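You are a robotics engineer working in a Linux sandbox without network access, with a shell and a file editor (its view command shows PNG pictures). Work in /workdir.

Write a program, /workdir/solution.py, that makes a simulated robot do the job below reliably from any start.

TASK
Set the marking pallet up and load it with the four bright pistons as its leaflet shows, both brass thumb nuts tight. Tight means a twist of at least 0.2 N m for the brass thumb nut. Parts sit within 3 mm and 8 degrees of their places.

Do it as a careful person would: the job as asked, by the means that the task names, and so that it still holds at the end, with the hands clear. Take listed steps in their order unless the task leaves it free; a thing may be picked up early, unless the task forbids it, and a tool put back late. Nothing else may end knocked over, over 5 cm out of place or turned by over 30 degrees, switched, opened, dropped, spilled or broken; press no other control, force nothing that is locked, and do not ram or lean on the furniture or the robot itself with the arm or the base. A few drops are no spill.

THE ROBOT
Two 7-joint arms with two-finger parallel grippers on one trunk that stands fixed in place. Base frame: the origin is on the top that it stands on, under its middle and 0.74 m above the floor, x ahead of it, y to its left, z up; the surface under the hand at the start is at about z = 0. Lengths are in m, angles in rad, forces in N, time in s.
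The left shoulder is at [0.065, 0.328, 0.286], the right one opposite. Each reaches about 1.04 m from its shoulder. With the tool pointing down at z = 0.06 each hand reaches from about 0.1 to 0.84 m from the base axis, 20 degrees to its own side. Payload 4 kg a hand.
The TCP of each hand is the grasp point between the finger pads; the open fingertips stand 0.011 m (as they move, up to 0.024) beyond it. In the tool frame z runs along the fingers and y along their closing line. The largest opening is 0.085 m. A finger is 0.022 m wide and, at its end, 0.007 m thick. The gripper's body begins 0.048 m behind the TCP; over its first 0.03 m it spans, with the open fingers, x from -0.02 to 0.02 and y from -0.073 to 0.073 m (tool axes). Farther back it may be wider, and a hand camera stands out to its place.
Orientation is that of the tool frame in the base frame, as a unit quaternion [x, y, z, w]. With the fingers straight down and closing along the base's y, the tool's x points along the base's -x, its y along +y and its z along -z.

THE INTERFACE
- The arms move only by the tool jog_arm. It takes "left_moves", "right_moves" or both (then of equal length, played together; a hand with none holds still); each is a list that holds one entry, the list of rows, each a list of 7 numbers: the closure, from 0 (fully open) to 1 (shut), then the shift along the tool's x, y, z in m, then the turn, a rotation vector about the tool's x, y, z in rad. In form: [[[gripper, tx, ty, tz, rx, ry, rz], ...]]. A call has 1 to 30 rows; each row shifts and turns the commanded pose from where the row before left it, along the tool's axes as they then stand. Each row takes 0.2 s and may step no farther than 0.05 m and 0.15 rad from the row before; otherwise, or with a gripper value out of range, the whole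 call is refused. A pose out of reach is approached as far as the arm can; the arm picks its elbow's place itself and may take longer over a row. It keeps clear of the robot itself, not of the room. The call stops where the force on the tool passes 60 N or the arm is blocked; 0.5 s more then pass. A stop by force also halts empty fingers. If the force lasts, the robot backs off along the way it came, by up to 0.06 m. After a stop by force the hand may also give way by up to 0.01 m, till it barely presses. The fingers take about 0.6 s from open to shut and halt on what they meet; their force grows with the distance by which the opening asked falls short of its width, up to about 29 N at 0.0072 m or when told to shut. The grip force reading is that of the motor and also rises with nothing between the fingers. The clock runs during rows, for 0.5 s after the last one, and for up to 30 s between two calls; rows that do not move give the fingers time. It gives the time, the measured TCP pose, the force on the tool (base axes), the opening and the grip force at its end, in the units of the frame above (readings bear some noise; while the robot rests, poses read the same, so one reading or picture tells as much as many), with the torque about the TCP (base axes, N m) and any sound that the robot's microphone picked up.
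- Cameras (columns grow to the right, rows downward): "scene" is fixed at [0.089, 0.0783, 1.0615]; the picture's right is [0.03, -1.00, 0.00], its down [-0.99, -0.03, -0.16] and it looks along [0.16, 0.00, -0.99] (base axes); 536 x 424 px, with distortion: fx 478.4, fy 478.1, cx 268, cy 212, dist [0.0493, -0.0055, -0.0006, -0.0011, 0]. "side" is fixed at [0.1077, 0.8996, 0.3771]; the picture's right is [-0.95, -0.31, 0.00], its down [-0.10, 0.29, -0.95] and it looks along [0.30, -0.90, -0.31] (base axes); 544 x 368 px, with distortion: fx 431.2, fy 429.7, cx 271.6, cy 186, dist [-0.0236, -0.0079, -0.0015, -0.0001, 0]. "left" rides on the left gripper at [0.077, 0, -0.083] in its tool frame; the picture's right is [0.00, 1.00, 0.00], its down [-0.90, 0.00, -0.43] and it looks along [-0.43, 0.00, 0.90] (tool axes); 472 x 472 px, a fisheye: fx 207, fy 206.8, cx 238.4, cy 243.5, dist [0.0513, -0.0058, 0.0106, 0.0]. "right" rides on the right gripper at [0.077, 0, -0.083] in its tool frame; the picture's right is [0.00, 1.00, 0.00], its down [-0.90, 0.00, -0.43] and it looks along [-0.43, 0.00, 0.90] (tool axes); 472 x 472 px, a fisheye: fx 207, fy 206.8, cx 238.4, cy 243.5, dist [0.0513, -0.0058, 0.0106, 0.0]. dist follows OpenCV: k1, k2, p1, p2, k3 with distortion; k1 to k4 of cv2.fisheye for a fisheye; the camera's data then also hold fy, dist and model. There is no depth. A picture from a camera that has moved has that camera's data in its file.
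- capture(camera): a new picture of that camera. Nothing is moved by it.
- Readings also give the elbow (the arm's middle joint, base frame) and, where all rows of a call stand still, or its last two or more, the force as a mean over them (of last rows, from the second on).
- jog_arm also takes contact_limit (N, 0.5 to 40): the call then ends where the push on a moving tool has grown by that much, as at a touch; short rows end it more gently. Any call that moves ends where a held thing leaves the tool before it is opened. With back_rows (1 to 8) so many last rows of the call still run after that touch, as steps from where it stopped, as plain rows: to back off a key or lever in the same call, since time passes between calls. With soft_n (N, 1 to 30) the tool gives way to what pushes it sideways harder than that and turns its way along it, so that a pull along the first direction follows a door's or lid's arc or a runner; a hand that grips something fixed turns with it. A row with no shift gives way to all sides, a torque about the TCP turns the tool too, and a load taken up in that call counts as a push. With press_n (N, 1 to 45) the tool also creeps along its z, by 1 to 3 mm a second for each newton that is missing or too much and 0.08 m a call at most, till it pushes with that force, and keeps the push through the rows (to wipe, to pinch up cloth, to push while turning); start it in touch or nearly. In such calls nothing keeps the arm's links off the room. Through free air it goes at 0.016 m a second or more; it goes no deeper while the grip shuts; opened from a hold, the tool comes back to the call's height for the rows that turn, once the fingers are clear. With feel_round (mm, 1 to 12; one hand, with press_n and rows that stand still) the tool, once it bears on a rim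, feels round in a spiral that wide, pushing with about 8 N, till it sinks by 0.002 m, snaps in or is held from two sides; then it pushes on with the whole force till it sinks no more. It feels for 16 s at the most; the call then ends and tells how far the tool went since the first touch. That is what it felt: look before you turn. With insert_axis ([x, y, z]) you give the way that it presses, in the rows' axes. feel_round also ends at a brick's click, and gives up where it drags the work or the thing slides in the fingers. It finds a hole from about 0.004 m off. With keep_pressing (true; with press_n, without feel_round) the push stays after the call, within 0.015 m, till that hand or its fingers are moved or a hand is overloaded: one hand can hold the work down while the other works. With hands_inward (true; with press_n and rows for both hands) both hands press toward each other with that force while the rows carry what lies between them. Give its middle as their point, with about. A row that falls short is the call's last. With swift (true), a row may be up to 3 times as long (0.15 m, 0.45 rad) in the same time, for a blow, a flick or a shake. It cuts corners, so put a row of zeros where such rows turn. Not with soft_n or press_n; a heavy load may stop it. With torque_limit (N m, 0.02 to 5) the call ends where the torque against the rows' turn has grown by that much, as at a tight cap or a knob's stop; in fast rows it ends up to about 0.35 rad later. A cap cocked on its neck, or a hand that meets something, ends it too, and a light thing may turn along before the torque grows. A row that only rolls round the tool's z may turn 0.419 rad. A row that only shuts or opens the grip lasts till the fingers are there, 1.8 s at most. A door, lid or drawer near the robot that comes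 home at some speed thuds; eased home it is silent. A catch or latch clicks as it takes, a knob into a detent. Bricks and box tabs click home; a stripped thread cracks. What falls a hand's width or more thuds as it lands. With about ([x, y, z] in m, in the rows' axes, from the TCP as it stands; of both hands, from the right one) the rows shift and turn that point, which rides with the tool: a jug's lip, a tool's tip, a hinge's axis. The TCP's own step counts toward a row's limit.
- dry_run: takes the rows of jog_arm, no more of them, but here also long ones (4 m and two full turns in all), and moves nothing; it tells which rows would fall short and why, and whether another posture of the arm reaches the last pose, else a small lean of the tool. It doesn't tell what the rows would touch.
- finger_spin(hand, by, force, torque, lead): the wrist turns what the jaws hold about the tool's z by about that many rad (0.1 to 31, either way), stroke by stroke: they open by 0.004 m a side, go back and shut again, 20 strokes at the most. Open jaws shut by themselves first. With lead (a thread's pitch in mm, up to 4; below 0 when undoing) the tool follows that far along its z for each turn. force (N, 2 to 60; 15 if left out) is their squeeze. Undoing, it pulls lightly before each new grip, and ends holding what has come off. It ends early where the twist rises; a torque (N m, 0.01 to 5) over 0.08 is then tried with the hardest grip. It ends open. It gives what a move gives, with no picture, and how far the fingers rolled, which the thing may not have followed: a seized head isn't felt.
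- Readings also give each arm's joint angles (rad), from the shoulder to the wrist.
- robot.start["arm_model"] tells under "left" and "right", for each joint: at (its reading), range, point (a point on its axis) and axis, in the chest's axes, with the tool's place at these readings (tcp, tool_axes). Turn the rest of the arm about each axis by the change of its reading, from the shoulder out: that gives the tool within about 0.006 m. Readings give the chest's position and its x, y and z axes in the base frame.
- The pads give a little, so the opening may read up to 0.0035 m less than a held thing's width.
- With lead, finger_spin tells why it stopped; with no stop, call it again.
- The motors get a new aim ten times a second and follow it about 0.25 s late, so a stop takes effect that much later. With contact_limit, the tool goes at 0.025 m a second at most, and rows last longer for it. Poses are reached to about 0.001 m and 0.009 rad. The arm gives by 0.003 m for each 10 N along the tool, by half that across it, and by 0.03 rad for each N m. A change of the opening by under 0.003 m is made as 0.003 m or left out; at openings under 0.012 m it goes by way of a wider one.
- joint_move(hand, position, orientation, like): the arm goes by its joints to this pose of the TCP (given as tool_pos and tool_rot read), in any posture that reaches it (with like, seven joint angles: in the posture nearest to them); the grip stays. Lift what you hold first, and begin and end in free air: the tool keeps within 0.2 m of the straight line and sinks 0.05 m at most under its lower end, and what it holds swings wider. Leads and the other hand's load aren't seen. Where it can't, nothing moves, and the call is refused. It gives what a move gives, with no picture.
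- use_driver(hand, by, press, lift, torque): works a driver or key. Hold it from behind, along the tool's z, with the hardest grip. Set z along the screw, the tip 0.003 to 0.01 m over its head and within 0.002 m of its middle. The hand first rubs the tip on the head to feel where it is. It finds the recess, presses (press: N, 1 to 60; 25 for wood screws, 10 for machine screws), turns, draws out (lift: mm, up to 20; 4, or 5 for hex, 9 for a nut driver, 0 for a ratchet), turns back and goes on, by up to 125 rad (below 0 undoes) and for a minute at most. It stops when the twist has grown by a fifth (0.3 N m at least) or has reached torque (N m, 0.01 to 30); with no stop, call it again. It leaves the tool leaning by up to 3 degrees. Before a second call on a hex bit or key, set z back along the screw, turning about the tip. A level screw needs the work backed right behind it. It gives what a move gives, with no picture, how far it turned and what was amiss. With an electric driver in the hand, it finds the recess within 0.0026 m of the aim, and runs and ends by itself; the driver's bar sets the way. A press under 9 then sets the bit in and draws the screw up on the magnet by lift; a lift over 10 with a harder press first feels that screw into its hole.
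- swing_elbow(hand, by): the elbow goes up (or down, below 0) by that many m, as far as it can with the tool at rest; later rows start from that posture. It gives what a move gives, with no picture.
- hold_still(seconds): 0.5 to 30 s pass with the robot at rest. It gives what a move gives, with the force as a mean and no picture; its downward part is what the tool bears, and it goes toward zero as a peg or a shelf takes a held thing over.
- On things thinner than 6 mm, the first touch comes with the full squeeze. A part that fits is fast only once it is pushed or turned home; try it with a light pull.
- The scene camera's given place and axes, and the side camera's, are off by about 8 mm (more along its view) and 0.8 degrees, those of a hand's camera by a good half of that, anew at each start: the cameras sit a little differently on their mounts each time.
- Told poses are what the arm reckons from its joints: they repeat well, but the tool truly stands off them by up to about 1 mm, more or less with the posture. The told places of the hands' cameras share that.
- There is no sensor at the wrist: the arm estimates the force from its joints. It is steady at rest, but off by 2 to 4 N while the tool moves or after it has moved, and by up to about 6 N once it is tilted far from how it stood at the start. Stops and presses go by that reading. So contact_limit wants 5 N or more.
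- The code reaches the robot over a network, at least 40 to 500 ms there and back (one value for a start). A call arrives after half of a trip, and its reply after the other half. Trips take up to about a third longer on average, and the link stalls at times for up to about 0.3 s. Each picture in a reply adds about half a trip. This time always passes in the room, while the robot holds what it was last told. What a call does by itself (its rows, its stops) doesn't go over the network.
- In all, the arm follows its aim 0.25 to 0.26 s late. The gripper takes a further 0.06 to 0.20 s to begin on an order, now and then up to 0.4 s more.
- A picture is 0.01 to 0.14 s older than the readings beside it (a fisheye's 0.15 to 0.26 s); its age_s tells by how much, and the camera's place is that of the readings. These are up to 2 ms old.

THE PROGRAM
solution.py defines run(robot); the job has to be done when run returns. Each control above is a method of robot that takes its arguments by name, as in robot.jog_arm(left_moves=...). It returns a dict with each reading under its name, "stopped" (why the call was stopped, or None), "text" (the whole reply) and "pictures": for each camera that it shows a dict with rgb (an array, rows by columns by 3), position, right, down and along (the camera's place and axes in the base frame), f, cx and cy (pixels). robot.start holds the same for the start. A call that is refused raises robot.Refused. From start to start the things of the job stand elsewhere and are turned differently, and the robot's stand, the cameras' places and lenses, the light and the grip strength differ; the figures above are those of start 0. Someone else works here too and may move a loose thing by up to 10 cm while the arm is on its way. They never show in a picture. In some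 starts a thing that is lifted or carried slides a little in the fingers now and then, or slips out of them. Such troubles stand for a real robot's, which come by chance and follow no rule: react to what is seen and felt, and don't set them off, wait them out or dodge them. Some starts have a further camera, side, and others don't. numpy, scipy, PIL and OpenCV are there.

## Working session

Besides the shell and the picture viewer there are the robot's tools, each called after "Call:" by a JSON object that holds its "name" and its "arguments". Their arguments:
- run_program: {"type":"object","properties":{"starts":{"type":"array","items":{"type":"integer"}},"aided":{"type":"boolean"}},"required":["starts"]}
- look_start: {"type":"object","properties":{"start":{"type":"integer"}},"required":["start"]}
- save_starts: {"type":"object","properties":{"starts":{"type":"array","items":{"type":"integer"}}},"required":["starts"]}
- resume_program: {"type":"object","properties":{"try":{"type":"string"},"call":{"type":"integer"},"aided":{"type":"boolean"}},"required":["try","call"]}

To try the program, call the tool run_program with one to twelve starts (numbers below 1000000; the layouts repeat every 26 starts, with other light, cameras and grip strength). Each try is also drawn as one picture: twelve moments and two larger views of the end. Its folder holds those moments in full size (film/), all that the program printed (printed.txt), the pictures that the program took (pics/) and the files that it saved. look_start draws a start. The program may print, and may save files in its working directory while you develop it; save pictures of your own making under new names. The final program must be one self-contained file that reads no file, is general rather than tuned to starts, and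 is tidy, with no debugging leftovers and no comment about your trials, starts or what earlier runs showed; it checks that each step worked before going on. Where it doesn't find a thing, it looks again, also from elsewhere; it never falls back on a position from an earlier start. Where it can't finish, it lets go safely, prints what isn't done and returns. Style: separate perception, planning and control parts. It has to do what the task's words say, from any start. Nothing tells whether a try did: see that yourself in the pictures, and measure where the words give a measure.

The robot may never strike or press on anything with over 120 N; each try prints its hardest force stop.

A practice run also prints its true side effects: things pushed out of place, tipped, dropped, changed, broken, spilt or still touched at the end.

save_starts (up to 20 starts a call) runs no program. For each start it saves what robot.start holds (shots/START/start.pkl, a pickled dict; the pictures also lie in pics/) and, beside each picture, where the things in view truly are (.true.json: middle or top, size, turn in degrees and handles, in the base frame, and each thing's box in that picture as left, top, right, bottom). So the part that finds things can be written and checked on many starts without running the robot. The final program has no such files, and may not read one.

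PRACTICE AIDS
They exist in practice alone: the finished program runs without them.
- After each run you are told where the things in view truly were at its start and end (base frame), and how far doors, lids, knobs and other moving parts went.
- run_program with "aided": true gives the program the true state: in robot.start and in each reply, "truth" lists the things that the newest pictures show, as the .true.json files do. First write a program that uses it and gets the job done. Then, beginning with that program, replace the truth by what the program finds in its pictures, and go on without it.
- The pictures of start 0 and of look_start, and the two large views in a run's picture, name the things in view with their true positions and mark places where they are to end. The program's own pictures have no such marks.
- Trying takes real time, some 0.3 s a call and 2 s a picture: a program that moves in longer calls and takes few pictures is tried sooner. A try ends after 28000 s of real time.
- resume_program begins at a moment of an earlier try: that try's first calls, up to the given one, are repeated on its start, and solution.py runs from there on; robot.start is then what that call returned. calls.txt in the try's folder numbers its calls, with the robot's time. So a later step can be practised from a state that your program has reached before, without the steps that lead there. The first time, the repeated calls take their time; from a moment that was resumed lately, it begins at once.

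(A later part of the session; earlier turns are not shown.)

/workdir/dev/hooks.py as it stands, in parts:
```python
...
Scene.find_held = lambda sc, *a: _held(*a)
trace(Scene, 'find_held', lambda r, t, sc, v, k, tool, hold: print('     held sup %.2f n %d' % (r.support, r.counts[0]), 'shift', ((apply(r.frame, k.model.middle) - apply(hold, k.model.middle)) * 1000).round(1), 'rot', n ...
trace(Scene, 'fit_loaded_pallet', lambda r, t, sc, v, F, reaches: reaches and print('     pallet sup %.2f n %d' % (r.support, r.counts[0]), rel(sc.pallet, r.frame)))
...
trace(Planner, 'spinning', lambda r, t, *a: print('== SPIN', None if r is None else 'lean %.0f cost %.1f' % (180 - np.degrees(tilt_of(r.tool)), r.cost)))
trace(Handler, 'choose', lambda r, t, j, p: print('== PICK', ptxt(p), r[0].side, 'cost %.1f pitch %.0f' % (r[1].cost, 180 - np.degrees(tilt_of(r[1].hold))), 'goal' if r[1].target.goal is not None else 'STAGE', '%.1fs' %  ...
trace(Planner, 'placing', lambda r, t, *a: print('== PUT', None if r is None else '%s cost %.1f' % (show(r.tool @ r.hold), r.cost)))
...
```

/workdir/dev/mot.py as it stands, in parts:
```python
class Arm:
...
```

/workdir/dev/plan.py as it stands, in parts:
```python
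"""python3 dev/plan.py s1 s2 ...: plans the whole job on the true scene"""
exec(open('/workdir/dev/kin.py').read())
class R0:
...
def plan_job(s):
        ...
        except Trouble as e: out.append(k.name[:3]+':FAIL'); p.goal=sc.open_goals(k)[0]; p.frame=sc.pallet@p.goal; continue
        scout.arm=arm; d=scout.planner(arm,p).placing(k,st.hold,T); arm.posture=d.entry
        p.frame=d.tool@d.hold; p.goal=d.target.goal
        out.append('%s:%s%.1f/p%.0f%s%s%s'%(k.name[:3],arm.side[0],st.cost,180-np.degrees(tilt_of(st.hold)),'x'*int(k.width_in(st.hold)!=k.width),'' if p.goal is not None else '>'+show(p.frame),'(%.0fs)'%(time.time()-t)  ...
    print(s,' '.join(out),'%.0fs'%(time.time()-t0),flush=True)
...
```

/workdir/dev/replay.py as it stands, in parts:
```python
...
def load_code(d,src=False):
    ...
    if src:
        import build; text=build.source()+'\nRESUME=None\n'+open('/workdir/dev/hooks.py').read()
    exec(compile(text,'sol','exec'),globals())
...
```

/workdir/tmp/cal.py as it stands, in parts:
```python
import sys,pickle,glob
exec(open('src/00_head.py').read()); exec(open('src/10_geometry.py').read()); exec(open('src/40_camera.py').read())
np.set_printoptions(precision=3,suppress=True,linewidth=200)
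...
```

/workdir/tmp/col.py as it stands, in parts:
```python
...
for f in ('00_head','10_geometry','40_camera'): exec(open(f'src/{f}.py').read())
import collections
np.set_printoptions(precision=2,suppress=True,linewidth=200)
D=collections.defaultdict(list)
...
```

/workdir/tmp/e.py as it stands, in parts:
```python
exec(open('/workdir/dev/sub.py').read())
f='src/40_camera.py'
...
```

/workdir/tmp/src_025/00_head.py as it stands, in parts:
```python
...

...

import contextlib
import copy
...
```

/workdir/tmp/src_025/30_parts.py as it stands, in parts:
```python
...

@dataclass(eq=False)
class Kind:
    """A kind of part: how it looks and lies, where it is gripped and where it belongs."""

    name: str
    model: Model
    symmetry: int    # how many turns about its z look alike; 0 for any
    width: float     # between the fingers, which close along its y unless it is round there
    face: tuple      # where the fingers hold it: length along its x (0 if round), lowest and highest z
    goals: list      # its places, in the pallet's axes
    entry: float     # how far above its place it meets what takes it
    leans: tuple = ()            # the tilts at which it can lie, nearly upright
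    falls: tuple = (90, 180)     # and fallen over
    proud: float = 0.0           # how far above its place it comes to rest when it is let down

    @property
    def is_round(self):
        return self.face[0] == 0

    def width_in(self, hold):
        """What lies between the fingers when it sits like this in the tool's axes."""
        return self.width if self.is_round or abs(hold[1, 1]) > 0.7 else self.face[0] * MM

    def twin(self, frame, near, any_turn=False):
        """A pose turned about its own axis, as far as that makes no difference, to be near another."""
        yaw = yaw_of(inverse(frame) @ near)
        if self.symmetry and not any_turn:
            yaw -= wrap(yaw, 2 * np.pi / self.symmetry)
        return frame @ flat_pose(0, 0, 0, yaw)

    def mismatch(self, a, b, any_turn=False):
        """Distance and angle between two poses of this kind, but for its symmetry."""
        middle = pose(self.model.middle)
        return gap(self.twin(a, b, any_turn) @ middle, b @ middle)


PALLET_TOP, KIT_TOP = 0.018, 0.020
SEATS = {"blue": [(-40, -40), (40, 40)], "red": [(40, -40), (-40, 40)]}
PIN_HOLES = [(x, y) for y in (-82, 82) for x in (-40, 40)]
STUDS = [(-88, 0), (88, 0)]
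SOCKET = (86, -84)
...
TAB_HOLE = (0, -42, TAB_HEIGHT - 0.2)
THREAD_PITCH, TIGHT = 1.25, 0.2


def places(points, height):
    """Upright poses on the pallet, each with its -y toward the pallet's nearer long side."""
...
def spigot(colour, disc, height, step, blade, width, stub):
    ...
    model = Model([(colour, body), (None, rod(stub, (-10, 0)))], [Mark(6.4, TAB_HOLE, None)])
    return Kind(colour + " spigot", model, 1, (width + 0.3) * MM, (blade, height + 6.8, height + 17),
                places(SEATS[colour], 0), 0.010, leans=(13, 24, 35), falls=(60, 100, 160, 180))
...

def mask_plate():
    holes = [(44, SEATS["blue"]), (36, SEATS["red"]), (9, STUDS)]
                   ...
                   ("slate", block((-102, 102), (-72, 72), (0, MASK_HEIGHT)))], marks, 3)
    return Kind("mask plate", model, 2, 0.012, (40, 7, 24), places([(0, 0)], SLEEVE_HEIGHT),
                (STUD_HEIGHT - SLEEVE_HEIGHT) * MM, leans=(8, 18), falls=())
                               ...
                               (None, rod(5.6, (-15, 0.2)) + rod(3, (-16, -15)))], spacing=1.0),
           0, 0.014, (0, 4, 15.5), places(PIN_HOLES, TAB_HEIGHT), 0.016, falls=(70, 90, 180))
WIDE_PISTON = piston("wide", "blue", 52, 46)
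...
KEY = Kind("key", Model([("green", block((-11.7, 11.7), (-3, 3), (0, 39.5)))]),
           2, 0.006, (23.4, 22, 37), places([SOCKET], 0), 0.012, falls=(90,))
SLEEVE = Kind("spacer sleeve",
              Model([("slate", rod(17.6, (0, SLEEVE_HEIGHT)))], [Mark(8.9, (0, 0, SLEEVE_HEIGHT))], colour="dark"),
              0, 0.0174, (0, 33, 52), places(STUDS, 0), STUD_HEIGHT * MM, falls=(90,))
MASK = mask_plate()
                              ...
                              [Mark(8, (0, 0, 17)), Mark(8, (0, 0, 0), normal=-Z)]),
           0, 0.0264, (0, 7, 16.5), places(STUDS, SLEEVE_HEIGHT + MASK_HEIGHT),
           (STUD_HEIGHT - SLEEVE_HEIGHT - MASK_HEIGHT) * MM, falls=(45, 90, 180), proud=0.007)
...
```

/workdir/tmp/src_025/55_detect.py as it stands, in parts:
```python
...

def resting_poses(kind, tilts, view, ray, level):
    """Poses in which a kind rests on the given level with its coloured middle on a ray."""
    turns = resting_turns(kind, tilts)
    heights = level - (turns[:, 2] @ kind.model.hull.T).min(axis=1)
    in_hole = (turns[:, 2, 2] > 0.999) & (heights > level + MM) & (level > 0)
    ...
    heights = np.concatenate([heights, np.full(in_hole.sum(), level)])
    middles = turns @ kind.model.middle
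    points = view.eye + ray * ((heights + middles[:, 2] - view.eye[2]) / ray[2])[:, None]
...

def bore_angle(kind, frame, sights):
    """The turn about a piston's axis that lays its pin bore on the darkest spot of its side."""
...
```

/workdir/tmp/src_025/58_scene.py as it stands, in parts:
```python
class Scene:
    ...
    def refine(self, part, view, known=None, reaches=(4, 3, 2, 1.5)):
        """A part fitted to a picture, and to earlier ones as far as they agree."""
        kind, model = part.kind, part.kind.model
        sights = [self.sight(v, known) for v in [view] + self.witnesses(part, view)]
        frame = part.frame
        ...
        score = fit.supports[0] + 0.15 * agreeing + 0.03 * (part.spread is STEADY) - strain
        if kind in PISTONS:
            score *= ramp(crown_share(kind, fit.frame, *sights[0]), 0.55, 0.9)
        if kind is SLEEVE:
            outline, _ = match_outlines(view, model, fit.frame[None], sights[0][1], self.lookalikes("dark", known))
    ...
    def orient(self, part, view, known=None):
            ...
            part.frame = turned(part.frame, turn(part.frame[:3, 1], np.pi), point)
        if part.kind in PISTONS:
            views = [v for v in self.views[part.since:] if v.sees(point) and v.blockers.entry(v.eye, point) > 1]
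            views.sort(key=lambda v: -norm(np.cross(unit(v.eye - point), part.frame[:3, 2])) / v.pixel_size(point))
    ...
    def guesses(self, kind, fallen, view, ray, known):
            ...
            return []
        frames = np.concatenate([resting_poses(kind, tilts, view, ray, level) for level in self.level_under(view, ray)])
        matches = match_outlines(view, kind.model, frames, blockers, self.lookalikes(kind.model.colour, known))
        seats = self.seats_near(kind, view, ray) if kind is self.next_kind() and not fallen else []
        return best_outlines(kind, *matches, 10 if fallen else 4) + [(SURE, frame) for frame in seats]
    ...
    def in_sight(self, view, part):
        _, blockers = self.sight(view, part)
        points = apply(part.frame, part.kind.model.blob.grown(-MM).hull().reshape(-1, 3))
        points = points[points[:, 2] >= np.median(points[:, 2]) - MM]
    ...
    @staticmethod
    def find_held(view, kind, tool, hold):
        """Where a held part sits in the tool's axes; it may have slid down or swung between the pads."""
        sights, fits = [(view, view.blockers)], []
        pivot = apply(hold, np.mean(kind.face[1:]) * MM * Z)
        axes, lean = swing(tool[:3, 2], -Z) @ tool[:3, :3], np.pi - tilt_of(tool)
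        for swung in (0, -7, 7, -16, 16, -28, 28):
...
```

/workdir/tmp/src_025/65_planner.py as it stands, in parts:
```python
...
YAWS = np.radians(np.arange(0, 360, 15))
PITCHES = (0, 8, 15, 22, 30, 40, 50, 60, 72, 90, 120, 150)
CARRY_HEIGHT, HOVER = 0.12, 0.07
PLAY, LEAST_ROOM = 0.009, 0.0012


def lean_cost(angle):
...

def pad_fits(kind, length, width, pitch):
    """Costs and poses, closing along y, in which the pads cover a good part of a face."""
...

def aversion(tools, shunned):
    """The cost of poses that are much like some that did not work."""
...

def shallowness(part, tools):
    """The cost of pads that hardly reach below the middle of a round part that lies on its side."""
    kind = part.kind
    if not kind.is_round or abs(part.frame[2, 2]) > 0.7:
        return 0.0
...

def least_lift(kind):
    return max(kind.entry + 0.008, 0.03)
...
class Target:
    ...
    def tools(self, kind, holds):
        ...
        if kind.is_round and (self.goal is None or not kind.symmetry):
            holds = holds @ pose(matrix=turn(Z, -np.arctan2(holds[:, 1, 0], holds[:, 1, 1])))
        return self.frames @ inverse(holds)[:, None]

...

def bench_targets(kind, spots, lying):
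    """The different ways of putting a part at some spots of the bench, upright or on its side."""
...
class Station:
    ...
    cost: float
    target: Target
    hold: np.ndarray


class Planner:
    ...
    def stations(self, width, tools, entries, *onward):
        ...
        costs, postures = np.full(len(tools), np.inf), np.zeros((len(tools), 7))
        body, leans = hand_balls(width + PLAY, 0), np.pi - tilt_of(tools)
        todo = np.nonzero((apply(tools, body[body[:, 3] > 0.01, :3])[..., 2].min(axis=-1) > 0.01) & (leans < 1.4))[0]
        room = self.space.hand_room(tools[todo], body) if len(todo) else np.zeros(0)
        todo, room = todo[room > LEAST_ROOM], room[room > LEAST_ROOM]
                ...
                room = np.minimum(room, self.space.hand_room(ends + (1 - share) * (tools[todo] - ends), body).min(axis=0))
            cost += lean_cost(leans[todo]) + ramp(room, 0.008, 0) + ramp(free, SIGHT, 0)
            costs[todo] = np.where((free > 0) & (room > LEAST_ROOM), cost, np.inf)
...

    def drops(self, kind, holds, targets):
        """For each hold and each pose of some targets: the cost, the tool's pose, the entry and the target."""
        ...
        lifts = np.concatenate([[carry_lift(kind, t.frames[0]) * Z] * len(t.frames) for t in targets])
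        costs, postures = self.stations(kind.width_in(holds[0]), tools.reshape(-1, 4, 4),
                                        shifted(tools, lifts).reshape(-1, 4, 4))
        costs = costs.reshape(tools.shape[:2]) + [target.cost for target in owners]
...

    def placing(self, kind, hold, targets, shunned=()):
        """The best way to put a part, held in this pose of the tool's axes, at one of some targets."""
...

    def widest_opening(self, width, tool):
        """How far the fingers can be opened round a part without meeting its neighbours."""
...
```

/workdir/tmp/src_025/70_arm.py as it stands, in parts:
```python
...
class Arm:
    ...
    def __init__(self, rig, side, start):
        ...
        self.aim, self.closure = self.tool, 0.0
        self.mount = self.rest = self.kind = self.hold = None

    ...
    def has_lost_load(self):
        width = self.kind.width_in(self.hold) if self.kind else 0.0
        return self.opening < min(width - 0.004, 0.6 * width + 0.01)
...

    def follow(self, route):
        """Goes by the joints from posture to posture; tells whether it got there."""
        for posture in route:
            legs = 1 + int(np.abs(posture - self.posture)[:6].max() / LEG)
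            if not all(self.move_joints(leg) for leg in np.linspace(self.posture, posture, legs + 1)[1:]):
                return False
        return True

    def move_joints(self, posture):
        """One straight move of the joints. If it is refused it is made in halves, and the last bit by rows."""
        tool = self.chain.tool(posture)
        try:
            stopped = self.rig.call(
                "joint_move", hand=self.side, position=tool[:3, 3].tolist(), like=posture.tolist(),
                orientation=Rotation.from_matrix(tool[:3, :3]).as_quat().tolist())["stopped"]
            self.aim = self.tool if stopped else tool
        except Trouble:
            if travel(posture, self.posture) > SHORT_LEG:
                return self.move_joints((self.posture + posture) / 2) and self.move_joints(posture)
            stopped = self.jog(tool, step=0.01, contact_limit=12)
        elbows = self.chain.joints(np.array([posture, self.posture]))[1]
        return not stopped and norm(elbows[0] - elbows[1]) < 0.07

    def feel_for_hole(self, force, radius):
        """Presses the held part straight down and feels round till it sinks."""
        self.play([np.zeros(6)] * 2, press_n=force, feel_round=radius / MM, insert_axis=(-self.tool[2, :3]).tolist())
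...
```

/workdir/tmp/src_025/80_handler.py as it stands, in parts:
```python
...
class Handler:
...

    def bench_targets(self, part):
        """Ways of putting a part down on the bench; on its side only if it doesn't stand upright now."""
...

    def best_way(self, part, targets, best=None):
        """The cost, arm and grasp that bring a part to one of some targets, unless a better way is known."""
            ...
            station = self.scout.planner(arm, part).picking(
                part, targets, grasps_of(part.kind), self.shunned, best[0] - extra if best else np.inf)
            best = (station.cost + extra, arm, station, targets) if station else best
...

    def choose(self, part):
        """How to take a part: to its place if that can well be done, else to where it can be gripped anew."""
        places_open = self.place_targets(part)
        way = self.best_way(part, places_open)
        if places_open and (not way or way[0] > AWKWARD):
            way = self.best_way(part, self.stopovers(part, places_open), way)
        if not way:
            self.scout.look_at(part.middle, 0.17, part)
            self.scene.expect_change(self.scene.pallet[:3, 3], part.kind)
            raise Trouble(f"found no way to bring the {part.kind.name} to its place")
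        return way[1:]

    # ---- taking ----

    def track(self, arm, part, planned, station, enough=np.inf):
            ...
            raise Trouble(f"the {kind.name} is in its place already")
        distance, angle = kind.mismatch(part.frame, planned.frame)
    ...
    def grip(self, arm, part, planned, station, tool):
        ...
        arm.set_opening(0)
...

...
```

```bash
cd /workdir && cat > tmp/ed.py <<'E'
exec(open('/workdir/dev/sub.py').read())
f='src/30_parts.py'
cut(f,'@dataclass(eq=False)\nclass Kind:','    def twin(','''@dataclass(eq=False)
class Grip:
    """Two faces that the pads can squeeze. Its frame lies midway between them, with y across."""

    frame: np.ndarray
    width: float
    length: float    # along its x; 0 if the part is round there
    height: float
    cost: float = 0.0
    pitches: tuple = (0, 8, 15, 22, 30, 40, 50, 60, 72, 90, 110, 122, 135, 155, 180)

    @property
    def centre(self):
        return self.frame[:3, 3]


def by_sides(width, length, low, high, yaw=0.0, **options):
    frame = flat_pose(0, 0, (low + high) / 2 * MM, math.radians(yaw))
    return [Grip(frame, width * MM, length * MM, (high - low) * MM, **options)]


def by_handle(width, length, low, high):
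    """A flat handle is best held by its faces, but can be by its edges too."""
    return by_sides(width, length, low, high) + by_sides(length, width, low, high, 90, cost=3.0)


def by_ends(low, high, length, height):
    """A part that lies along something may leave room for the fingers only at its ends."""
    frames = pose((low + high) / 2 * MM * Z, turn(X, [-np.pi / 2, np.pi / 2]))
    return [Grip(frame, (high - low) * MM, length * MM, height * MM, 6.0, (0,)) for frame in frames]


@dataclass(eq=False)
class Kind:
    """A kind of part: how it looks and lies, where it is gripped and where it belongs."""

    name: str
    model: Model
    symmetry: int    # how many turns about its z look alike; 0 for any
    grips: list      # the usual one first
    goals: list      # its places, in the pallet's axes
    entry: float     # how far above its place it meets what takes it
    leans: tuple = ()            # the tilts at which it can lie, nearly upright
    falls: tuple = (90,)         # and fallen over
    proud: float = 0.0           # how far above its place it comes to rest when it is let down
    lying: Model = None          # how it looks when fallen, if that differs

    @property
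    def width(self):
        return self.grips[0].width

    @property
    def is_round(self):
        return self.grips[0].length == 0

    def look(self, fallen):
        return self.lying if fallen and self.lying else self.model

''')
cut(f,'    return Kind(colour + " spigot"','def mask_plate','''    grips = by_handle(width + 0.3, blade, height + 6.8, height + 17)
    for yaw in (45, 68, 90, 112, 135):
        grips += by_sides(disc, 0, 0, height, yaw, cost=6.0, pitches=(72, 90, 110, 122, 135, 155, 180))
    return Kind(colour + " spigot", model, 1, grips, places(SEATS[colour], 0), 0.010,
                leans=(13, 24, 35), falls=(TIPPING, 100, 160, 180))


def piston(name, colour, diameter, height):
    """Standing, its side mirrors the bench and only its crown is grey; lying, all of it is."""
    scale, body = diameter / 52, rod(diameter - 0.55, (0, height - 0.1))
    bowl = Mark(27.5 * scale, (0, 0, height), None)
    bores = [Mark(14 * scale, (0, side * 24 * scale, 19.5 * scale), normal=side * Y) for side in (-1, 1)]
    model = Model([("grey", rod(diameter - 0.55, (height - 0.1, height))), (None, body)], [bowl] + bores)
    grips = by_sides(diameter, 0, height - 17, height - 1) + by_ends(0, height, 20, 26)
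    return Kind(name + " piston", model, 2, grips, places(SEATS[colour], CROWN_HEIGHT - height), 0.018,
                lying=Model([("grey", body)], [bowl]))


''')
sub(f,'''    return Kind("mask plate", model, 2, 0.012, (40, 7, 24), places''','''    return Kind("mask plate", model, 2, by_handle(12, 40, 7, 24), places''')
sub(f,'''0, 0.014, (0, 4, 15.5), places(PIN_HOLES, TAB_HEIGHT), 0.016, falls=(70, 90, 180))''','''0, by_sides(14, 0, 4, 15.5) + by_ends(-16, 16, 6, 8), places(PIN_HOLES, TAB_HEIGHT), 0.016,
           falls=(70, 90, 180))''')
sub(f,'''2, 0.006, (23.4, 22, 37), places([SOCKET], 0), 0.012, falls=(90,))''','''2, by_handle(6, 23.4, 22, 37) + by_ends(0, 39.5, 20, 6), places([SOCKET], 0), 0.012)''')
sub(f,'''0, 0.0174, (0, 33, 52), places(STUDS, 0), STUD_HEIGHT * MM, falls=(90,))''','''0, by_sides(17.4, 0, 33, 52) + by_ends(0, SLEEVE_HEIGHT, 14, 14), places(STUDS, 0), STUD_HEIGHT * MM)''')
sub(f,'''0, 0.0264, (0, 7, 16.5), places(STUDS''','''0, by_sides(26.4, 0, 7, 16.5) + by_ends(0, 17, 12, 14), places(STUDS''')
sub(f,'''THREAD_PITCH, TIGHT = 1.25, 0.2
''','''THREAD_PITCH, TIGHT = 1.25, 0.2
GROOVES = np.array([0.645, 0.74, 0.835])    # on a piston, as shares of its height
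TIPPING = 60                                # the tilt from which a spigot still rights itself
''')

f='src/65_planner.py'
cut(f,'PITCHES = ','CARRY_HEIGHT','')
cut(f,'def pad_fits(','def aversion(','''@dataclass(eq=False)
class Grasp:
    """A pose of the tool in a part's axes."""

    cost: float
    grip: Grip
    tool: np.ndarray


def pad_fits(grip, pitch):
    """The grasps at one pitch in which the pads cover a good part of a grip's faces."""
    across = np.linspace(-1, 1, 9) * min(grip.length / 2, 0.45 * PAD_WIDTH)
    face, below = (np.stack(np.broadcast_arrays(across[:, None], 0, heights), axis=-1).reshape(-1, 3)
                   for heights in (np.linspace(-0.5, 0.5, 12) * grip.height,
                                   -grip.height / 2 - np.linspace(0.6, 8, 6) * MM))
    tip, matrix = fingertip(grip.width), turn(Y, math.radians(pitch)) @ TOOL_DOWN
    asides, depths = (v.ravel() for v in np.meshgrid([0, -3.5, 3.5, -7, 7, -10, 10], np.arange(-2, 14, 0.5)))
    tools = pose((np.outer(depths * MM - tip, Z) - np.outer(asides * MM, X)) @ matrix.T, matrix)
    covered, too_low = (np.mean((np.abs(p[..., 0]) < PAD_WIDTH / 2) & (p[..., 2] < tip), axis=1)
                        for p in (apply(inverse(tools), points) for points in (face, below)))
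    good = (covered > (0.2 if grip.length and abs(pitch) > 30 else 0.42)) & ((too_low == 0) | (abs(pitch) >= 90))
    costs = grip.cost + 2.5 * (1 - covered) + 3.3 * ramp(covered, 0.42, 0.2) + 0.012 * asides ** 2 - 0.002 * depths
    chosen = []
    for i in sorted(np.nonzero(good)[0], key=costs.__getitem__):
        if all(asides[i] != asides[j] or abs(depths[i] - depths[j]) > (1.9 if depths[i] > 3 else 0.9) for j in chosen):
            chosen.append(i)
    return [Grasp(costs[i], grip, grip.frame @ tools[i]) for i in chosen]


@functools.lru_cache(maxsize=None)
def grasps_of(kind):
    """All grasps of a kind that keep the hand clear of the part itself, the best first."""
    own, found = Space(None, kind.model.solid + kind.model.solid.moved(flat_pose(0, 0, 0, np.pi))), []
    for grip in kind.grips:
        for pitch in sorted({sign * pitch for pitch in grip.pitches for sign in (-1, 1)} - {-180}):
            grasps = pad_fits(grip, pitch)
            if grasps:
                room = own.hand_room(np.array([grasp.tool for grasp in grasps]), hand_balls(grip.width + PLAY, 0))
                found += itertools.compress(grasps, room > LEAST_ROOM)
    return sorted(found, key=lambda grasp: grasp.cost)


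def approaches(part, grip):
    """Turns of a grasp about the part's axis, skews that the fingers take out as they shut, and costs."""
    kind, frame = part.kind, part.frame
    yaws, rolls = YAWS if kind.is_round else YAWS[::12], [0.0]
    if kind.is_round and 0.2 < tilt_of(frame) < 2.9:
        yaws = yaws + math.atan2(frame[2, 1], frame[2, 0])
    elif not kind.symmetry:
        yaws = yaws - yaw_of(frame)
    elif kind in SPIGOTS and grip is kind.grips[0] and apply(frame, kind.model.hull)[:, 2].min() < 5 * MM:
        rolls = np.radians([0, -7, 7, -14, 14])
    yaws, rolls = (v.ravel() for v in np.meshgrid(yaws, rolls))
    bore_hidden = np.abs(np.cos(yaws)) * (kind in PISTONS and not part.fallen)
    return (pose(matrix=turn(Z, yaws)), pose(grip.centre) @ pose(matrix=turn(X, rolls)) @ pose(-grip.centre),
            1.5 * bore_hidden + 50 * rolls ** 2)


def reachable_grasps(part):
    """The grasps that come from above and keep the fingertips over what the part rests on."""
    floor, found = apply(part.frame, part.kind.model.hull)[:, 2].min() - 2 * MM, []
    for grip in part.kind.grips:
        grasps = [grasp for grasp in grasps_of(part.kind) if grasp.grip is grip]
        spins, skews, _ = approaches(part, grip)
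        tools = part.frame @ skews @ spins @ np.array([grasp.tool for grasp in grasps])[:, None]
        body = hand_balls(grip.width + PLAY, 0)
        tips = apply(tools, body[body[:, 3] == 0, :3])[..., 2].min(axis=-1)
        found += itertools.compress(grasps, ((tips > max(floor, LEAST_ROOM)) & (tilt_of(tools) > STEEPEST)).any(axis=1))
    return sorted(found, key=lambda grasp: grasp.cost)


def squared(grip, hold):
    """How a part sits in the tool's axes once the pads have turned and centred it."""
    across = grip.frame[:3, 1] * (hold[1, :3] @ grip.frame[:3, 1]) if grip.length else hold[1, :3] * [1, 1, 0]
    centre = apply(hold, grip.centre)
    return shifted(turned(hold, swing(hold[:3, :3] @ unit(across), Y), centre), -centre[1] * Y)


''')
sub(f,'''PLAY, LEAST_ROOM = 0.009, 0.0012
''','''PLAY, LEAST_ROOM = 0.009, 0.0012
LEVELLEST = math.radians(100)    # the least angle between the fingers and straight up
''')
s=open('/workdir/'+f).read().replace('STEEPEST','LEVELLEST'); open('/workdir/'+f,'w').write(s)
cut(f,'def shallowness(','def least_lift','''def shallowness(part, grip, tools):
    """The cost of pads that hardly reach below the middle of a round part that lies on its side."""
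    if grip.length or abs(part.frame[2, 2]) > 0.7:
        return 0.0
    corners = apply(tools, [(side * PAD_WIDTH / 2, 0, fingertip(grip.width)) for side in (-1, 1)])
    return 8 * ramp(apply(part.frame, grip.centre)[2] - corners[..., 2].min(axis=-1), 0.003, 0.0005)


''')
sub(f,'''            holds = holds @ pose(matrix=turn(Z, -np.arctan2(holds[:, 1, 0], holds[:, 1, 1])))
''','''            across = np.where(np.abs(holds[:, 1, 2:3]) < 0.7, holds[:, 1], holds[:, 0])
            holds = holds @ pose(matrix=turn(Z, -np.arctan2(across[:, 0], across[:, 1])))
''')
cut(f,'def bench_targets(','@dataclass\nclass Station','''def bench_targets(kind, spots, tilt):
    """The different ways of putting a part at some spots of the bench, at a tilt in degrees."""
    tipped = turn(Y if kind.is_round else -X, math.radians(tilt))
    if kind.is_round and not tilt % 180:
        ways = [turn(Z, YAWS) @ tipped]
    else:
        twins = turn(Z, YAWS[::12] if kind.symmetry != 1 else YAWS[:1])
        ways = [turn(Z, yaw) @ tipped @ twins for yaw in YAWS[:24 if tilt else 24 // kind.symmetry:3]]
    height = -(kind.model.hull @ tipped[2]).min()
    return [Target(pose(spot + height * Z - turns @ kind.model.middle * [1, 1, 0], turns))
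            for spot in spots for turns in ways]


''')
sub(f,'''    target: Target
    hold: np.ndarray
''','''    target: Target
    grip: Grip
    hold: np.ndarray
''')
sub(f,'''        body, leans = hand_balls(width + PLAY, 0), np.pi - tilt_of(tools)
        todo = np.nonzero((apply(tools, body[body[:, 3] > 0.01, :3])[..., 2].min(axis=-1) > 0.01) & (leans < 1.4))[0]
''','''        body, tilts = hand_balls(width + PLAY, 0), tilt_of(tools)
        lowest = apply(tools, body[body[:, 3] > 0.01, :3])[..., 2].min(axis=-1)
        todo = np.nonzero((lowest > 0.01) & (tilts > LEVELLEST))[0]
''')
sub(f,'cost += lean_cost(leans[todo])','cost += lean_cost(np.pi - tilts[todo])')
sub(f,'def drops(self, kind, holds, targets):','def drops(self, kind, grip, holds, targets):')
sub(f,'''self.stations(kind.width_in(holds[0]), tools.reshape(-1, 4, 4),
                                        shifted(tools, lifts).reshape(-1, 4, 4))''','''self.stations(grip.width, tools.reshape(-1, 4, 4), shifted(tools, lifts).reshape(-1, 4, 4))''')
cut(f,'    def placing(','    def widest_opening','''    def placing(self, kind, grip, hold, targets, shunned=()):
        """The best way to put a part, held in this pose of the tool's axes, at one of some targets."""
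        (costs,), (tools,), (postures,), owners = self.drops(kind, grip, hold[None], targets)
        costs += 0.5 * travel(postures, self.posture) + aversion(tools, shunned)
        i = np.argmin(costs)
        return Station(tools[i], postures[i], costs[i], owners[i], grip, hold) if np.isfinite(costs[i]) else None

    def grasps_for(self, part, targets):
        """The best few grasps from each direction with which a part can be put at one of some targets."""
        kind, tried, found = part.kind, collections.Counter(), collections.defaultdict(list)
        spins = pose(matrix=turn(Z, YAWS[:1] if not kind.symmetry else YAWS[:12] if kind.is_round else YAWS[::12]))
        for grasp in reachable_grasps(part):
            direction = tuple(grasp.tool[:3, 1:3].round(2).ravel())
            tried[direction] += 1
            if (len(found[direction]) < 2 and tried[direction] < 8
                    and np.isfinite(self.drops(kind, grasp.grip, inverse(spins @ grasp.tool), targets)[0]).any()):
                found[direction].append(grasp)
        return sum(found.values(), [])

    def picking(self, part, targets, grasps, shunned=(), limit=np.inf):
        """The best way to take a part so that it can then be put at one of some targets."""
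        kind, best = part.kind, None
        ways_in = {grip: approaches(part, grip) for grip in kind.grips}
        tilts = tilt_of(np.array([part.frame] + [target.frames[0] for target in targets]))
        options = []
        for grasp in grasps:
            leans = np.abs(np.pi - tilt_of(grasp.tool) - tilts)
            leaning = np.where(leans < np.pi - LEVELLEST + 0.25, lean_cost(leans), np.inf)
            options.append((grasp.cost + leaning[0] + leaning[1:] + [t.cost + 0.3 for t in targets], grasp))
        for least, grasp in sorted(options, key=lambda option: option[0].min()):
            hopeful = list(itertools.compress(targets, least < limit))
            if not hopeful:
                break
            spins, skews, extra = ways_in[grasp.grip]
            tools = part.frame @ skews @ spins @ grasp.tool
            costs, postures = self.stations(grasp.grip.width, tools, tools @ pose(-HOVER * Z),
                                            shifted(tools, least_lift(kind) * Z))
            costs += grasp.cost + extra + 0.3 * travel(postures, self.posture) + 3 * tools[:, 2, 1] ** 2
            costs += aversion(tools, shunned) + shallowness(part, grasp.grip, tools)
            usable = [i for i in np.argsort(costs)[:48 // len(hopeful[0].frames)] if costs[i] < limit]
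            if usable:
                holds = inverse(spins[usable] @ grasp.tool)
                totals, _, ends, owners = self.drops(kind, grasp.grip, holds, hopeful)
                totals += costs[usable, None] + 0.3 * travel(postures[usable, None], ends)
                i, j = np.unravel_index(np.argmin(totals), totals.shape)
                if totals[i, j] < limit:
                    limit = totals[i, j]
                    best = Station(tools[usable[i]], postures[usable[i]], limit, owners[j], grasp.grip, holds[i])
        return best

    def spinning(self, seat):
        """The best pose from which to spin a nut down to its seat: the most upright one."""
        grasp = min(grasps_of(NUT), key=lambda grasp: grasp.cost - tilt_of(grasp.tool))
        rim = pose(grasp.grip.centre)
        for lean in np.radians([0, 2, 4, 6, 8, 11]):
            leans = turn(Z, YAWS[::3]) @ turn(X, lean) @ turn(Z, -YAWS[::3]) if lean else np.eye(3)[None]
            turns = pose(matrix=leans[:, None] @ turn(Z, YAWS[::2])).reshape(-1, 4, 4)
            tools = seat @ rim @ turns @ inverse(rim) @ grasp.tool
            costs, postures = self.stations(NUT.width, tools, shifted(tools, 0.05 * Z))
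            costs += 20 * lean + travel(postures, self.posture)
            if np.isfinite(costs.min()):
                i = np.argmin(costs)
                return Station(tools[i], postures[i], costs[i], None, grasp.grip, inverse(tools[i]) @ seat)
        return None

''')
sub('src/00_head.py','import contextlib','import collections\nimport contextlib')

f='src/70_arm.py'
sub(f,'self.mount = self.rest = self.kind = self.hold = None','self.mount = self.rest = self.kind = self.grip = self.hold = None')
sub(f,'width = self.kind.width_in(self.hold) if self.kind else 0.0','width = self.grip.width if self.kind else 0.0')
cut(f,'    def follow(self, route):','    def feel_for_hole','''    def follow(self, route):
        """Goes by the joints from posture to posture; tells whether it got there."""
        for posture in route:
            legs = 1 + int(np.abs(posture - self.posture)[:6].max() / LEG)
            if not all(self.move_joints(leg) for leg in np.linspace(self.posture, posture, legs + 1)[1:]):
                return False
        return True

    def move_joints(self, posture, splits=3):
        """One straight move of the joints. If it is refused it is made in halves, and the last bit by rows."""
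        tool = self.chain.tool(posture)
        try:
            stopped = self.rig.call(
                "joint_move", hand=self.side, position=tool[:3, 3].tolist(), like=posture.tolist(),
                orientation=Rotation.from_matrix(tool[:3, :3]).as_quat().tolist())["stopped"]
            self.aim = self.tool if stopped else tool
        except Trouble:
            if travel(posture, self.posture) > SHORT_LEG:
                halves = ((self.posture + posture) / 2, posture)
                return splits > 0 and all(self.move_joints(half, splits - 1) for half in halves)
            stopped = self.jog(tool, step=0.01, contact_limit=12)
        elbows = self.chain.joints(np.array([posture, self.posture]))[1]
        return not stopped and norm(elbows[0] - elbows[1]) < 0.07 and gap(self.tool, tool)[0] < 0.012

''')
sub(f,'splits=3','splits=4')

f='src/80_handler.py'
cut(f,'    def bench_targets(self, part):','    def best_way(','''    def bench_targets(self, part, tilt):
        spots = spare_spots(self.scene, part, [arm.chain for arm in self.rig.arms], self.rig.stand)
        return bench_targets(part.kind, spots, tilt)

    def stopovers(self, part, tilt, onward):
        """Ways of putting a part on the bench at a tilt, with the cost of going on to one of some targets."""
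        targets = self.bench_targets(part, tilt)
        for target in targets:
            target.cost = 3 * REGRASP if tilt == TIPPING else np.inf
        onward = sorted(onward, key=lambda target: target.cost)[:12]
        for arm in self.rig.arms if targets and tilt != TIPPING else ():
            planner, extra = self.scout.planner(arm, part), REGRASP + ARM_CHANGE * (arm is not self.scout.arm)
            grasps = planner.grasps_for(Part(part.kind, targets[0].frames[0], STEADY), onward)
            for target in targets:
                station = planner.picking(Part(part.kind, target.frames[0], STEADY), onward, grasps,
                                          limit=min(target.cost, min(t.cost for t in targets) + AWKWARD) - extra)
                target.cost = station.cost + extra if station else target.cost
        return [target for target in targets if np.isfinite(target.cost)]

''')
sub(f,'part, targets, grasps_of(part.kind), self.shunned,','part, targets, reachable_grasps(part), self.shunned,')
cut(f,'    def choose(self, part):','        if not way:\n            self.scout.look_at','''    def choose(self, part):
        """How to take a part: to its place if that can well be done, else to where it can be gripped anew.

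        A fallen part may have to be put down several times, each time more nearly upright. A fallen
        piston is always stood up first, so that its bore can be found.
        """
        targets, kind = self.place_targets(part), part.kind
        way = None if part.fallen and kind in PISTONS else self.best_way(part, targets)
        stances = [tilt for tilt in (TIPPING, 90, 180) if tilt in kind.falls and part.fallen]
        for tilt in [0] + stances if targets else ():
            if not way or not tilt and way[0] > AWKWARD:
                stopovers = self.stopovers(part, tilt, targets)
                way, targets = self.best_way(part, stopovers, way), targets + stopovers
''')
sub(f,'''hold = squared(kind, inverse(arm.tool) @ part.frame)
        arm.set_opening(0)
        if abs(arm.opening - kind.width_in(hold)) > 0.004:''','''hold = squared(grip, inverse(arm.tool) @ part.frame)
        arm.set_opening(0)
        if abs(arm.opening - grip.width) > 0.004:''')
sub(f,'''        kind = part.kind
        stopped = arm.jog(tool, step=0.005''','''        kind, grip = part.kind, station.grip
        stopped = arm.jog(tool, step=0.005''')
sub(f,'max(arm.opening, kind.width_in(hold)) + PLAY','max(arm.opening, grip.width) + PLAY')
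sub(f,'arm.kind, arm.hold = kind, hold','arm.kind, arm.grip, arm.hold = kind, grip, hold')
sub(f,'widest_opening(part.kind.width_in(station.hold), station.tool)','widest_opening(station.grip.width, station.tool)')
sub(f,'self.scene.find_held(view, arm.kind, arm.tool, arm.hold)','self.scene.find_held(view, arm.kind, arm.grip, arm.tool, arm.hold)')
sub(f,'placing(arm.kind, arm.hold, targets, shunned) if targets else None','placing(arm.kind, arm.grip, arm.hold, targets, shunned)')
sub(f,'''        for _ in range(4):
            station = self''','''        for _ in range(4 if targets else 0):
            station = self''')
sub(f,'self.draw_back(arm, kind.width_in(arm.hold))','self.draw_back(arm, arm.grip.width)')
sub(f,'''        station = self.bring(arm, self.bench_targets(Part(arm.kind, arm.tool @ arm.hold, LEANING)))
''','''        part = Part(arm.kind, arm.tool @ arm.hold, LEANING)
        stances = [0] + [tilt for tilt in STANCES if tilt in part.kind.falls]
        station = next(filter(None, (self.bring(arm, self.bench_targets(part, tilt)) for tilt in stances)), None)
''')
sub(f,'''        stances = [tilt for tilt in (TIPPING, 90, 180) if tilt in kind.falls and part.fallen]
        for tilt in [0] + stances if targets else ():
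            if not way or not tilt and way[0] > AWKWARD:''','''        for tilt in stances(kind) if targets else ():
            if not way and part.fallen or not tilt and (not way or way[0] > AWKWARD):''')
sub(f,'''        stances = [0] + [tilt for tilt in STANCES if tilt in part.kind.falls]
        station = next(filter(None, (self.bring(arm, self.bench_targets(part, tilt)) for tilt in stances)), None)
''','''        tries = (self.bring(arm, self.bench_targets(part, tilt)) for tilt in stances(arm.kind))
        station = next(filter(None, tries), None)
''')
sub(f,'Target(None), arm.hold)','Target(None), arm.grip, arm.hold)')
sub(f,'distance, angle = kind.mismatch(part.frame, planned.frame)','distance, angle = kind.mismatch(part.frame, planned.frame, kind.is_round and part.fallen)')
sub('src/65_planner.py','def bench_targets(','''def stances(kind):
    """The tilts, in degrees, at which a kind may be put on the bench, the best first."""
    return [0] + [tilt for tilt in (TIPPING, 90, 180) if tilt in kind.falls]


def bench_targets(''')

f='src/58_scene.py'
sub(f,'def find_held(view, kind, tool, hold):','def find_held(view, kind, grip, tool, hold):')
sub(f,'''        sights, fits = [(view, view.blockers)], []
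        pivot = apply(hold, np.mean(kind.face[1:]) * MM * Z)
''','''        sights, fits, pivot = [(view, view.blockers)], [], apply(hold, grip.centre)
''')
sub(f,'kind, model = part.kind, part.kind.model\n        sights = [self','kind, model = part.kind, part.model\n        sights = [self')
sub(f,'''        if kind in PISTONS:
            score *= ramp(crown_share(kind, fit.frame, *sights[0]), 0.55, 0.9)
''','''        if kind in PISTONS and part.fallen:
            too_far = 0.85 * ramp(view.pixel_size(part.middle), 1.15 * MM, 1.4 * MM)
            score *= max(too_far, ramp(groove_depth(kind, fit.frame, *sights[0]), 0.02, 0.08))
        elif kind in PISTONS:
            score *= ramp(crown_share(kind, fit.frame, *sights[0]), 0.55, 0.9)
''')
sub(f,'''        if part.kind in PISTONS:
            views = [v for v''','''        if part.kind in PISTONS and not part.fallen:
            views = [v for v''')
sub(f,'''        frames = np.concatenate([resting_poses(kind, tilts, view, ray, level) for level in self.level_under(view, ray)])
        matches = match_outlines(view, kind.model, frames, blockers, self.lookalikes(kind.model.colour, known))
''','''        model, turns = kind.look(fallen), resting_turns(kind, tilts)
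        frames = np.concatenate([resting_poses(model, turns, view, ray, level) for level in self.level_under(view, ray)])
        matches = match_outlines(view, model, frames, blockers, self.lookalikes(model.colour, known))
''')
sub(f,'part.kind.model.blob.grown(-MM)','part.model.blob.grown(-MM)')
f='src/55_detect.py'
sub(f,'''    @property
    def middle(self):
        return apply(self.frame, self.kind.model.middle)
''','''    @property
    def model(self):
        return self.kind.look(self.fallen)

    @property
    def middle(self):
        return apply(self.frame, self.model.middle)
''')
sub(f,'''def resting_poses(kind, tilts, view, ray, level):
    """Poses in which a kind rests on the given level with its coloured middle on a ray."""
    turns = resting_turns(kind, tilts)
    heights = level - (turns[:, 2] @ kind.model.hull.T).min(axis=1)''','''def resting_poses(model, turns, view, ray, level):
    """Poses in which a model, turned in the given ways, rests on a level with its coloured middle on a ray."""
    heights = level - (turns[:, 2] @ model.hull.T).min(axis=1)''')
sub(f,'middles = turns @ kind.model.middle','middles = turns @ model.middle')
sub(f,'def bore_angle(','''def groove_depth(kind, frame, view, blockers):
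    """How much darker than their neighbourhood a lying piston's ring grooves are; that tells its ends apart."""
    height = kind.model.middle[2]
    ring = circle(kind.width / 2, 0 * Z, Z, 2 * MM)[0]
    ring = ring[unit(view.eye - apply(frame, ring)) @ frame[:3, :3] * unit(ring) @ np.ones(3) > 0.4]
    heights = np.linspace(-1.5, 1.5, 7)[:, None, None] * MM + (GROOVES[:, None] + [-0.047, 0, 0.047]) * height
    points = apply(frame, ring + heights[..., None, None] * Z)
    clear = (view.sees(points) & (blockers.entry(view.eye, points) > 1)).all(axis=2)
    below, on, above = np.moveaxis(view.sample(view.layer("shade"), view.project(points)), 2, 0)
    depth = np.clip(on - np.maximum(below, above), -0.2, 0.2)
    return np.max(np.sum(depth * clear, axis=(1, 2)) / (np.sum(clear, axis=(1, 2)) + 5))


def bore_angle(''')
sub('dev/hooks.py','lambda r, t, sc, v, k, tool, hold:','lambda r, t, sc, v, k, grip, tool, hold:')
sub('dev/hooks.py',"'cost %.1f pitch %.0f' % (r[1].cost, 180 - np.degrees(tilt_of(r[1].hold))), 'goal' if r[1].target.goal is not None else 'STAGE'","'cost %.1f pitch %.0f grip %d' % (r[1].cost, 180 - np.degrees(tilt_of(r[1].hold)), p.kind.grips.index(r[1].grip)), 'goal' if r[1].target.goal is not None else 'STAGE%.0f' % np.degrees(tilt_of(r[1].target.frames[0]))")
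sub('dev/plan.py',"placing(k,st.hold,T)","placing(k,st.grip,st.hold,T)")
sub('dev/plan.py',"'x'*int(k.width_in(st.hold)!=k.width)","'g%d'%k.grips.index(st.grip)*int(st.grip is not k.grips[0])")
E
python3 tmp/ed.py && cat > tmp/z.py <<'E'
exec(open('/workdir/dev/lib.py').read())
for k in STEPS:
    t=time.time(); g=grasps_of(k); print(k.name,len(g),[sum(x.grip is r for x in g) for r in k.grips],'%.1fs'%(time.time()-t))
E
python3 tmp/z.py; python3 dev/plan.py 0 9 19
```

```text
blue spigot 3349 [301, 427, 237, 711, 725, 711, 237] 1.0s
red spigot 2792 [325, 489, 110, 508, 742, 508, 110] 0.9s
index pin 1374 [1312, 31, 31] 0.2s
wide piston 1515 [1423, 46, 46] 0.2s
narrow piston 1515 [1423, 46, 46] 0.2s
key 2886 [1310, 1532, 22, 22] 0.3s
spacer sleeve 1538 [1468, 35, 35] 0.2s
mask plate 1152 [521, 631] 0.4s
thumb nut 1332 [1262, 35, 35] 0.2s
0 blu:r1.2/p8(4s) blu:r0.2/p0 red:r0.6/p0 red:r2.8/p15 ind:r0.6/p0 ind:r1.6/p22 ind:r2.8/p22 ind:r0.7/p0 wid:r0.7/p0 wid:r0.4/p8 nar:r1.7/p22 nar:r0.3/p0 key:r0.6/p0 spa:r1.1/p22 spa:r0.7/p15 mas:r0.4/p0 thu:r2.0/p22 thu:r1.4/p15 27s
9 blu:l0.4/p0 blu:l2.4/p0 red:l0.6/p0 red:l0.6/p0 ind:l1.1/p8(4s) ind:l1.9/p22 ind:l0.7/p0 ind:l1.1/p8 wid:l2.6/p22(9s) wid:l3.7/p30(7s) nar:l0.2/p0 nar:l1.3/p15 key:l0.4/p0 spa:l0.5/p8 spa:l0.5/p8 mas:l0.6/p0 thu:l1.0/p0 thu:l1.0/p0 39s
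19 blu:l0.9/p0 blu:l0.8/p0 red:l1.1/p8 red:l0.9/p0 ind:l6.9/p40(5s) ind:l0.7/p0 ind:l2.6/p22(7s) ind:l1.9/p15(7s) wid:l2.6/p30(5s) wid:l0.7/p8 nar:l1.2/p15 nar:l2.1/p30 key:l1.7/p15 spa:l0.4/p0 spa:l0.4/p0 mas:l0.4/p0 thu:l0.7/p0 thu:l0.7/p0 34s
```

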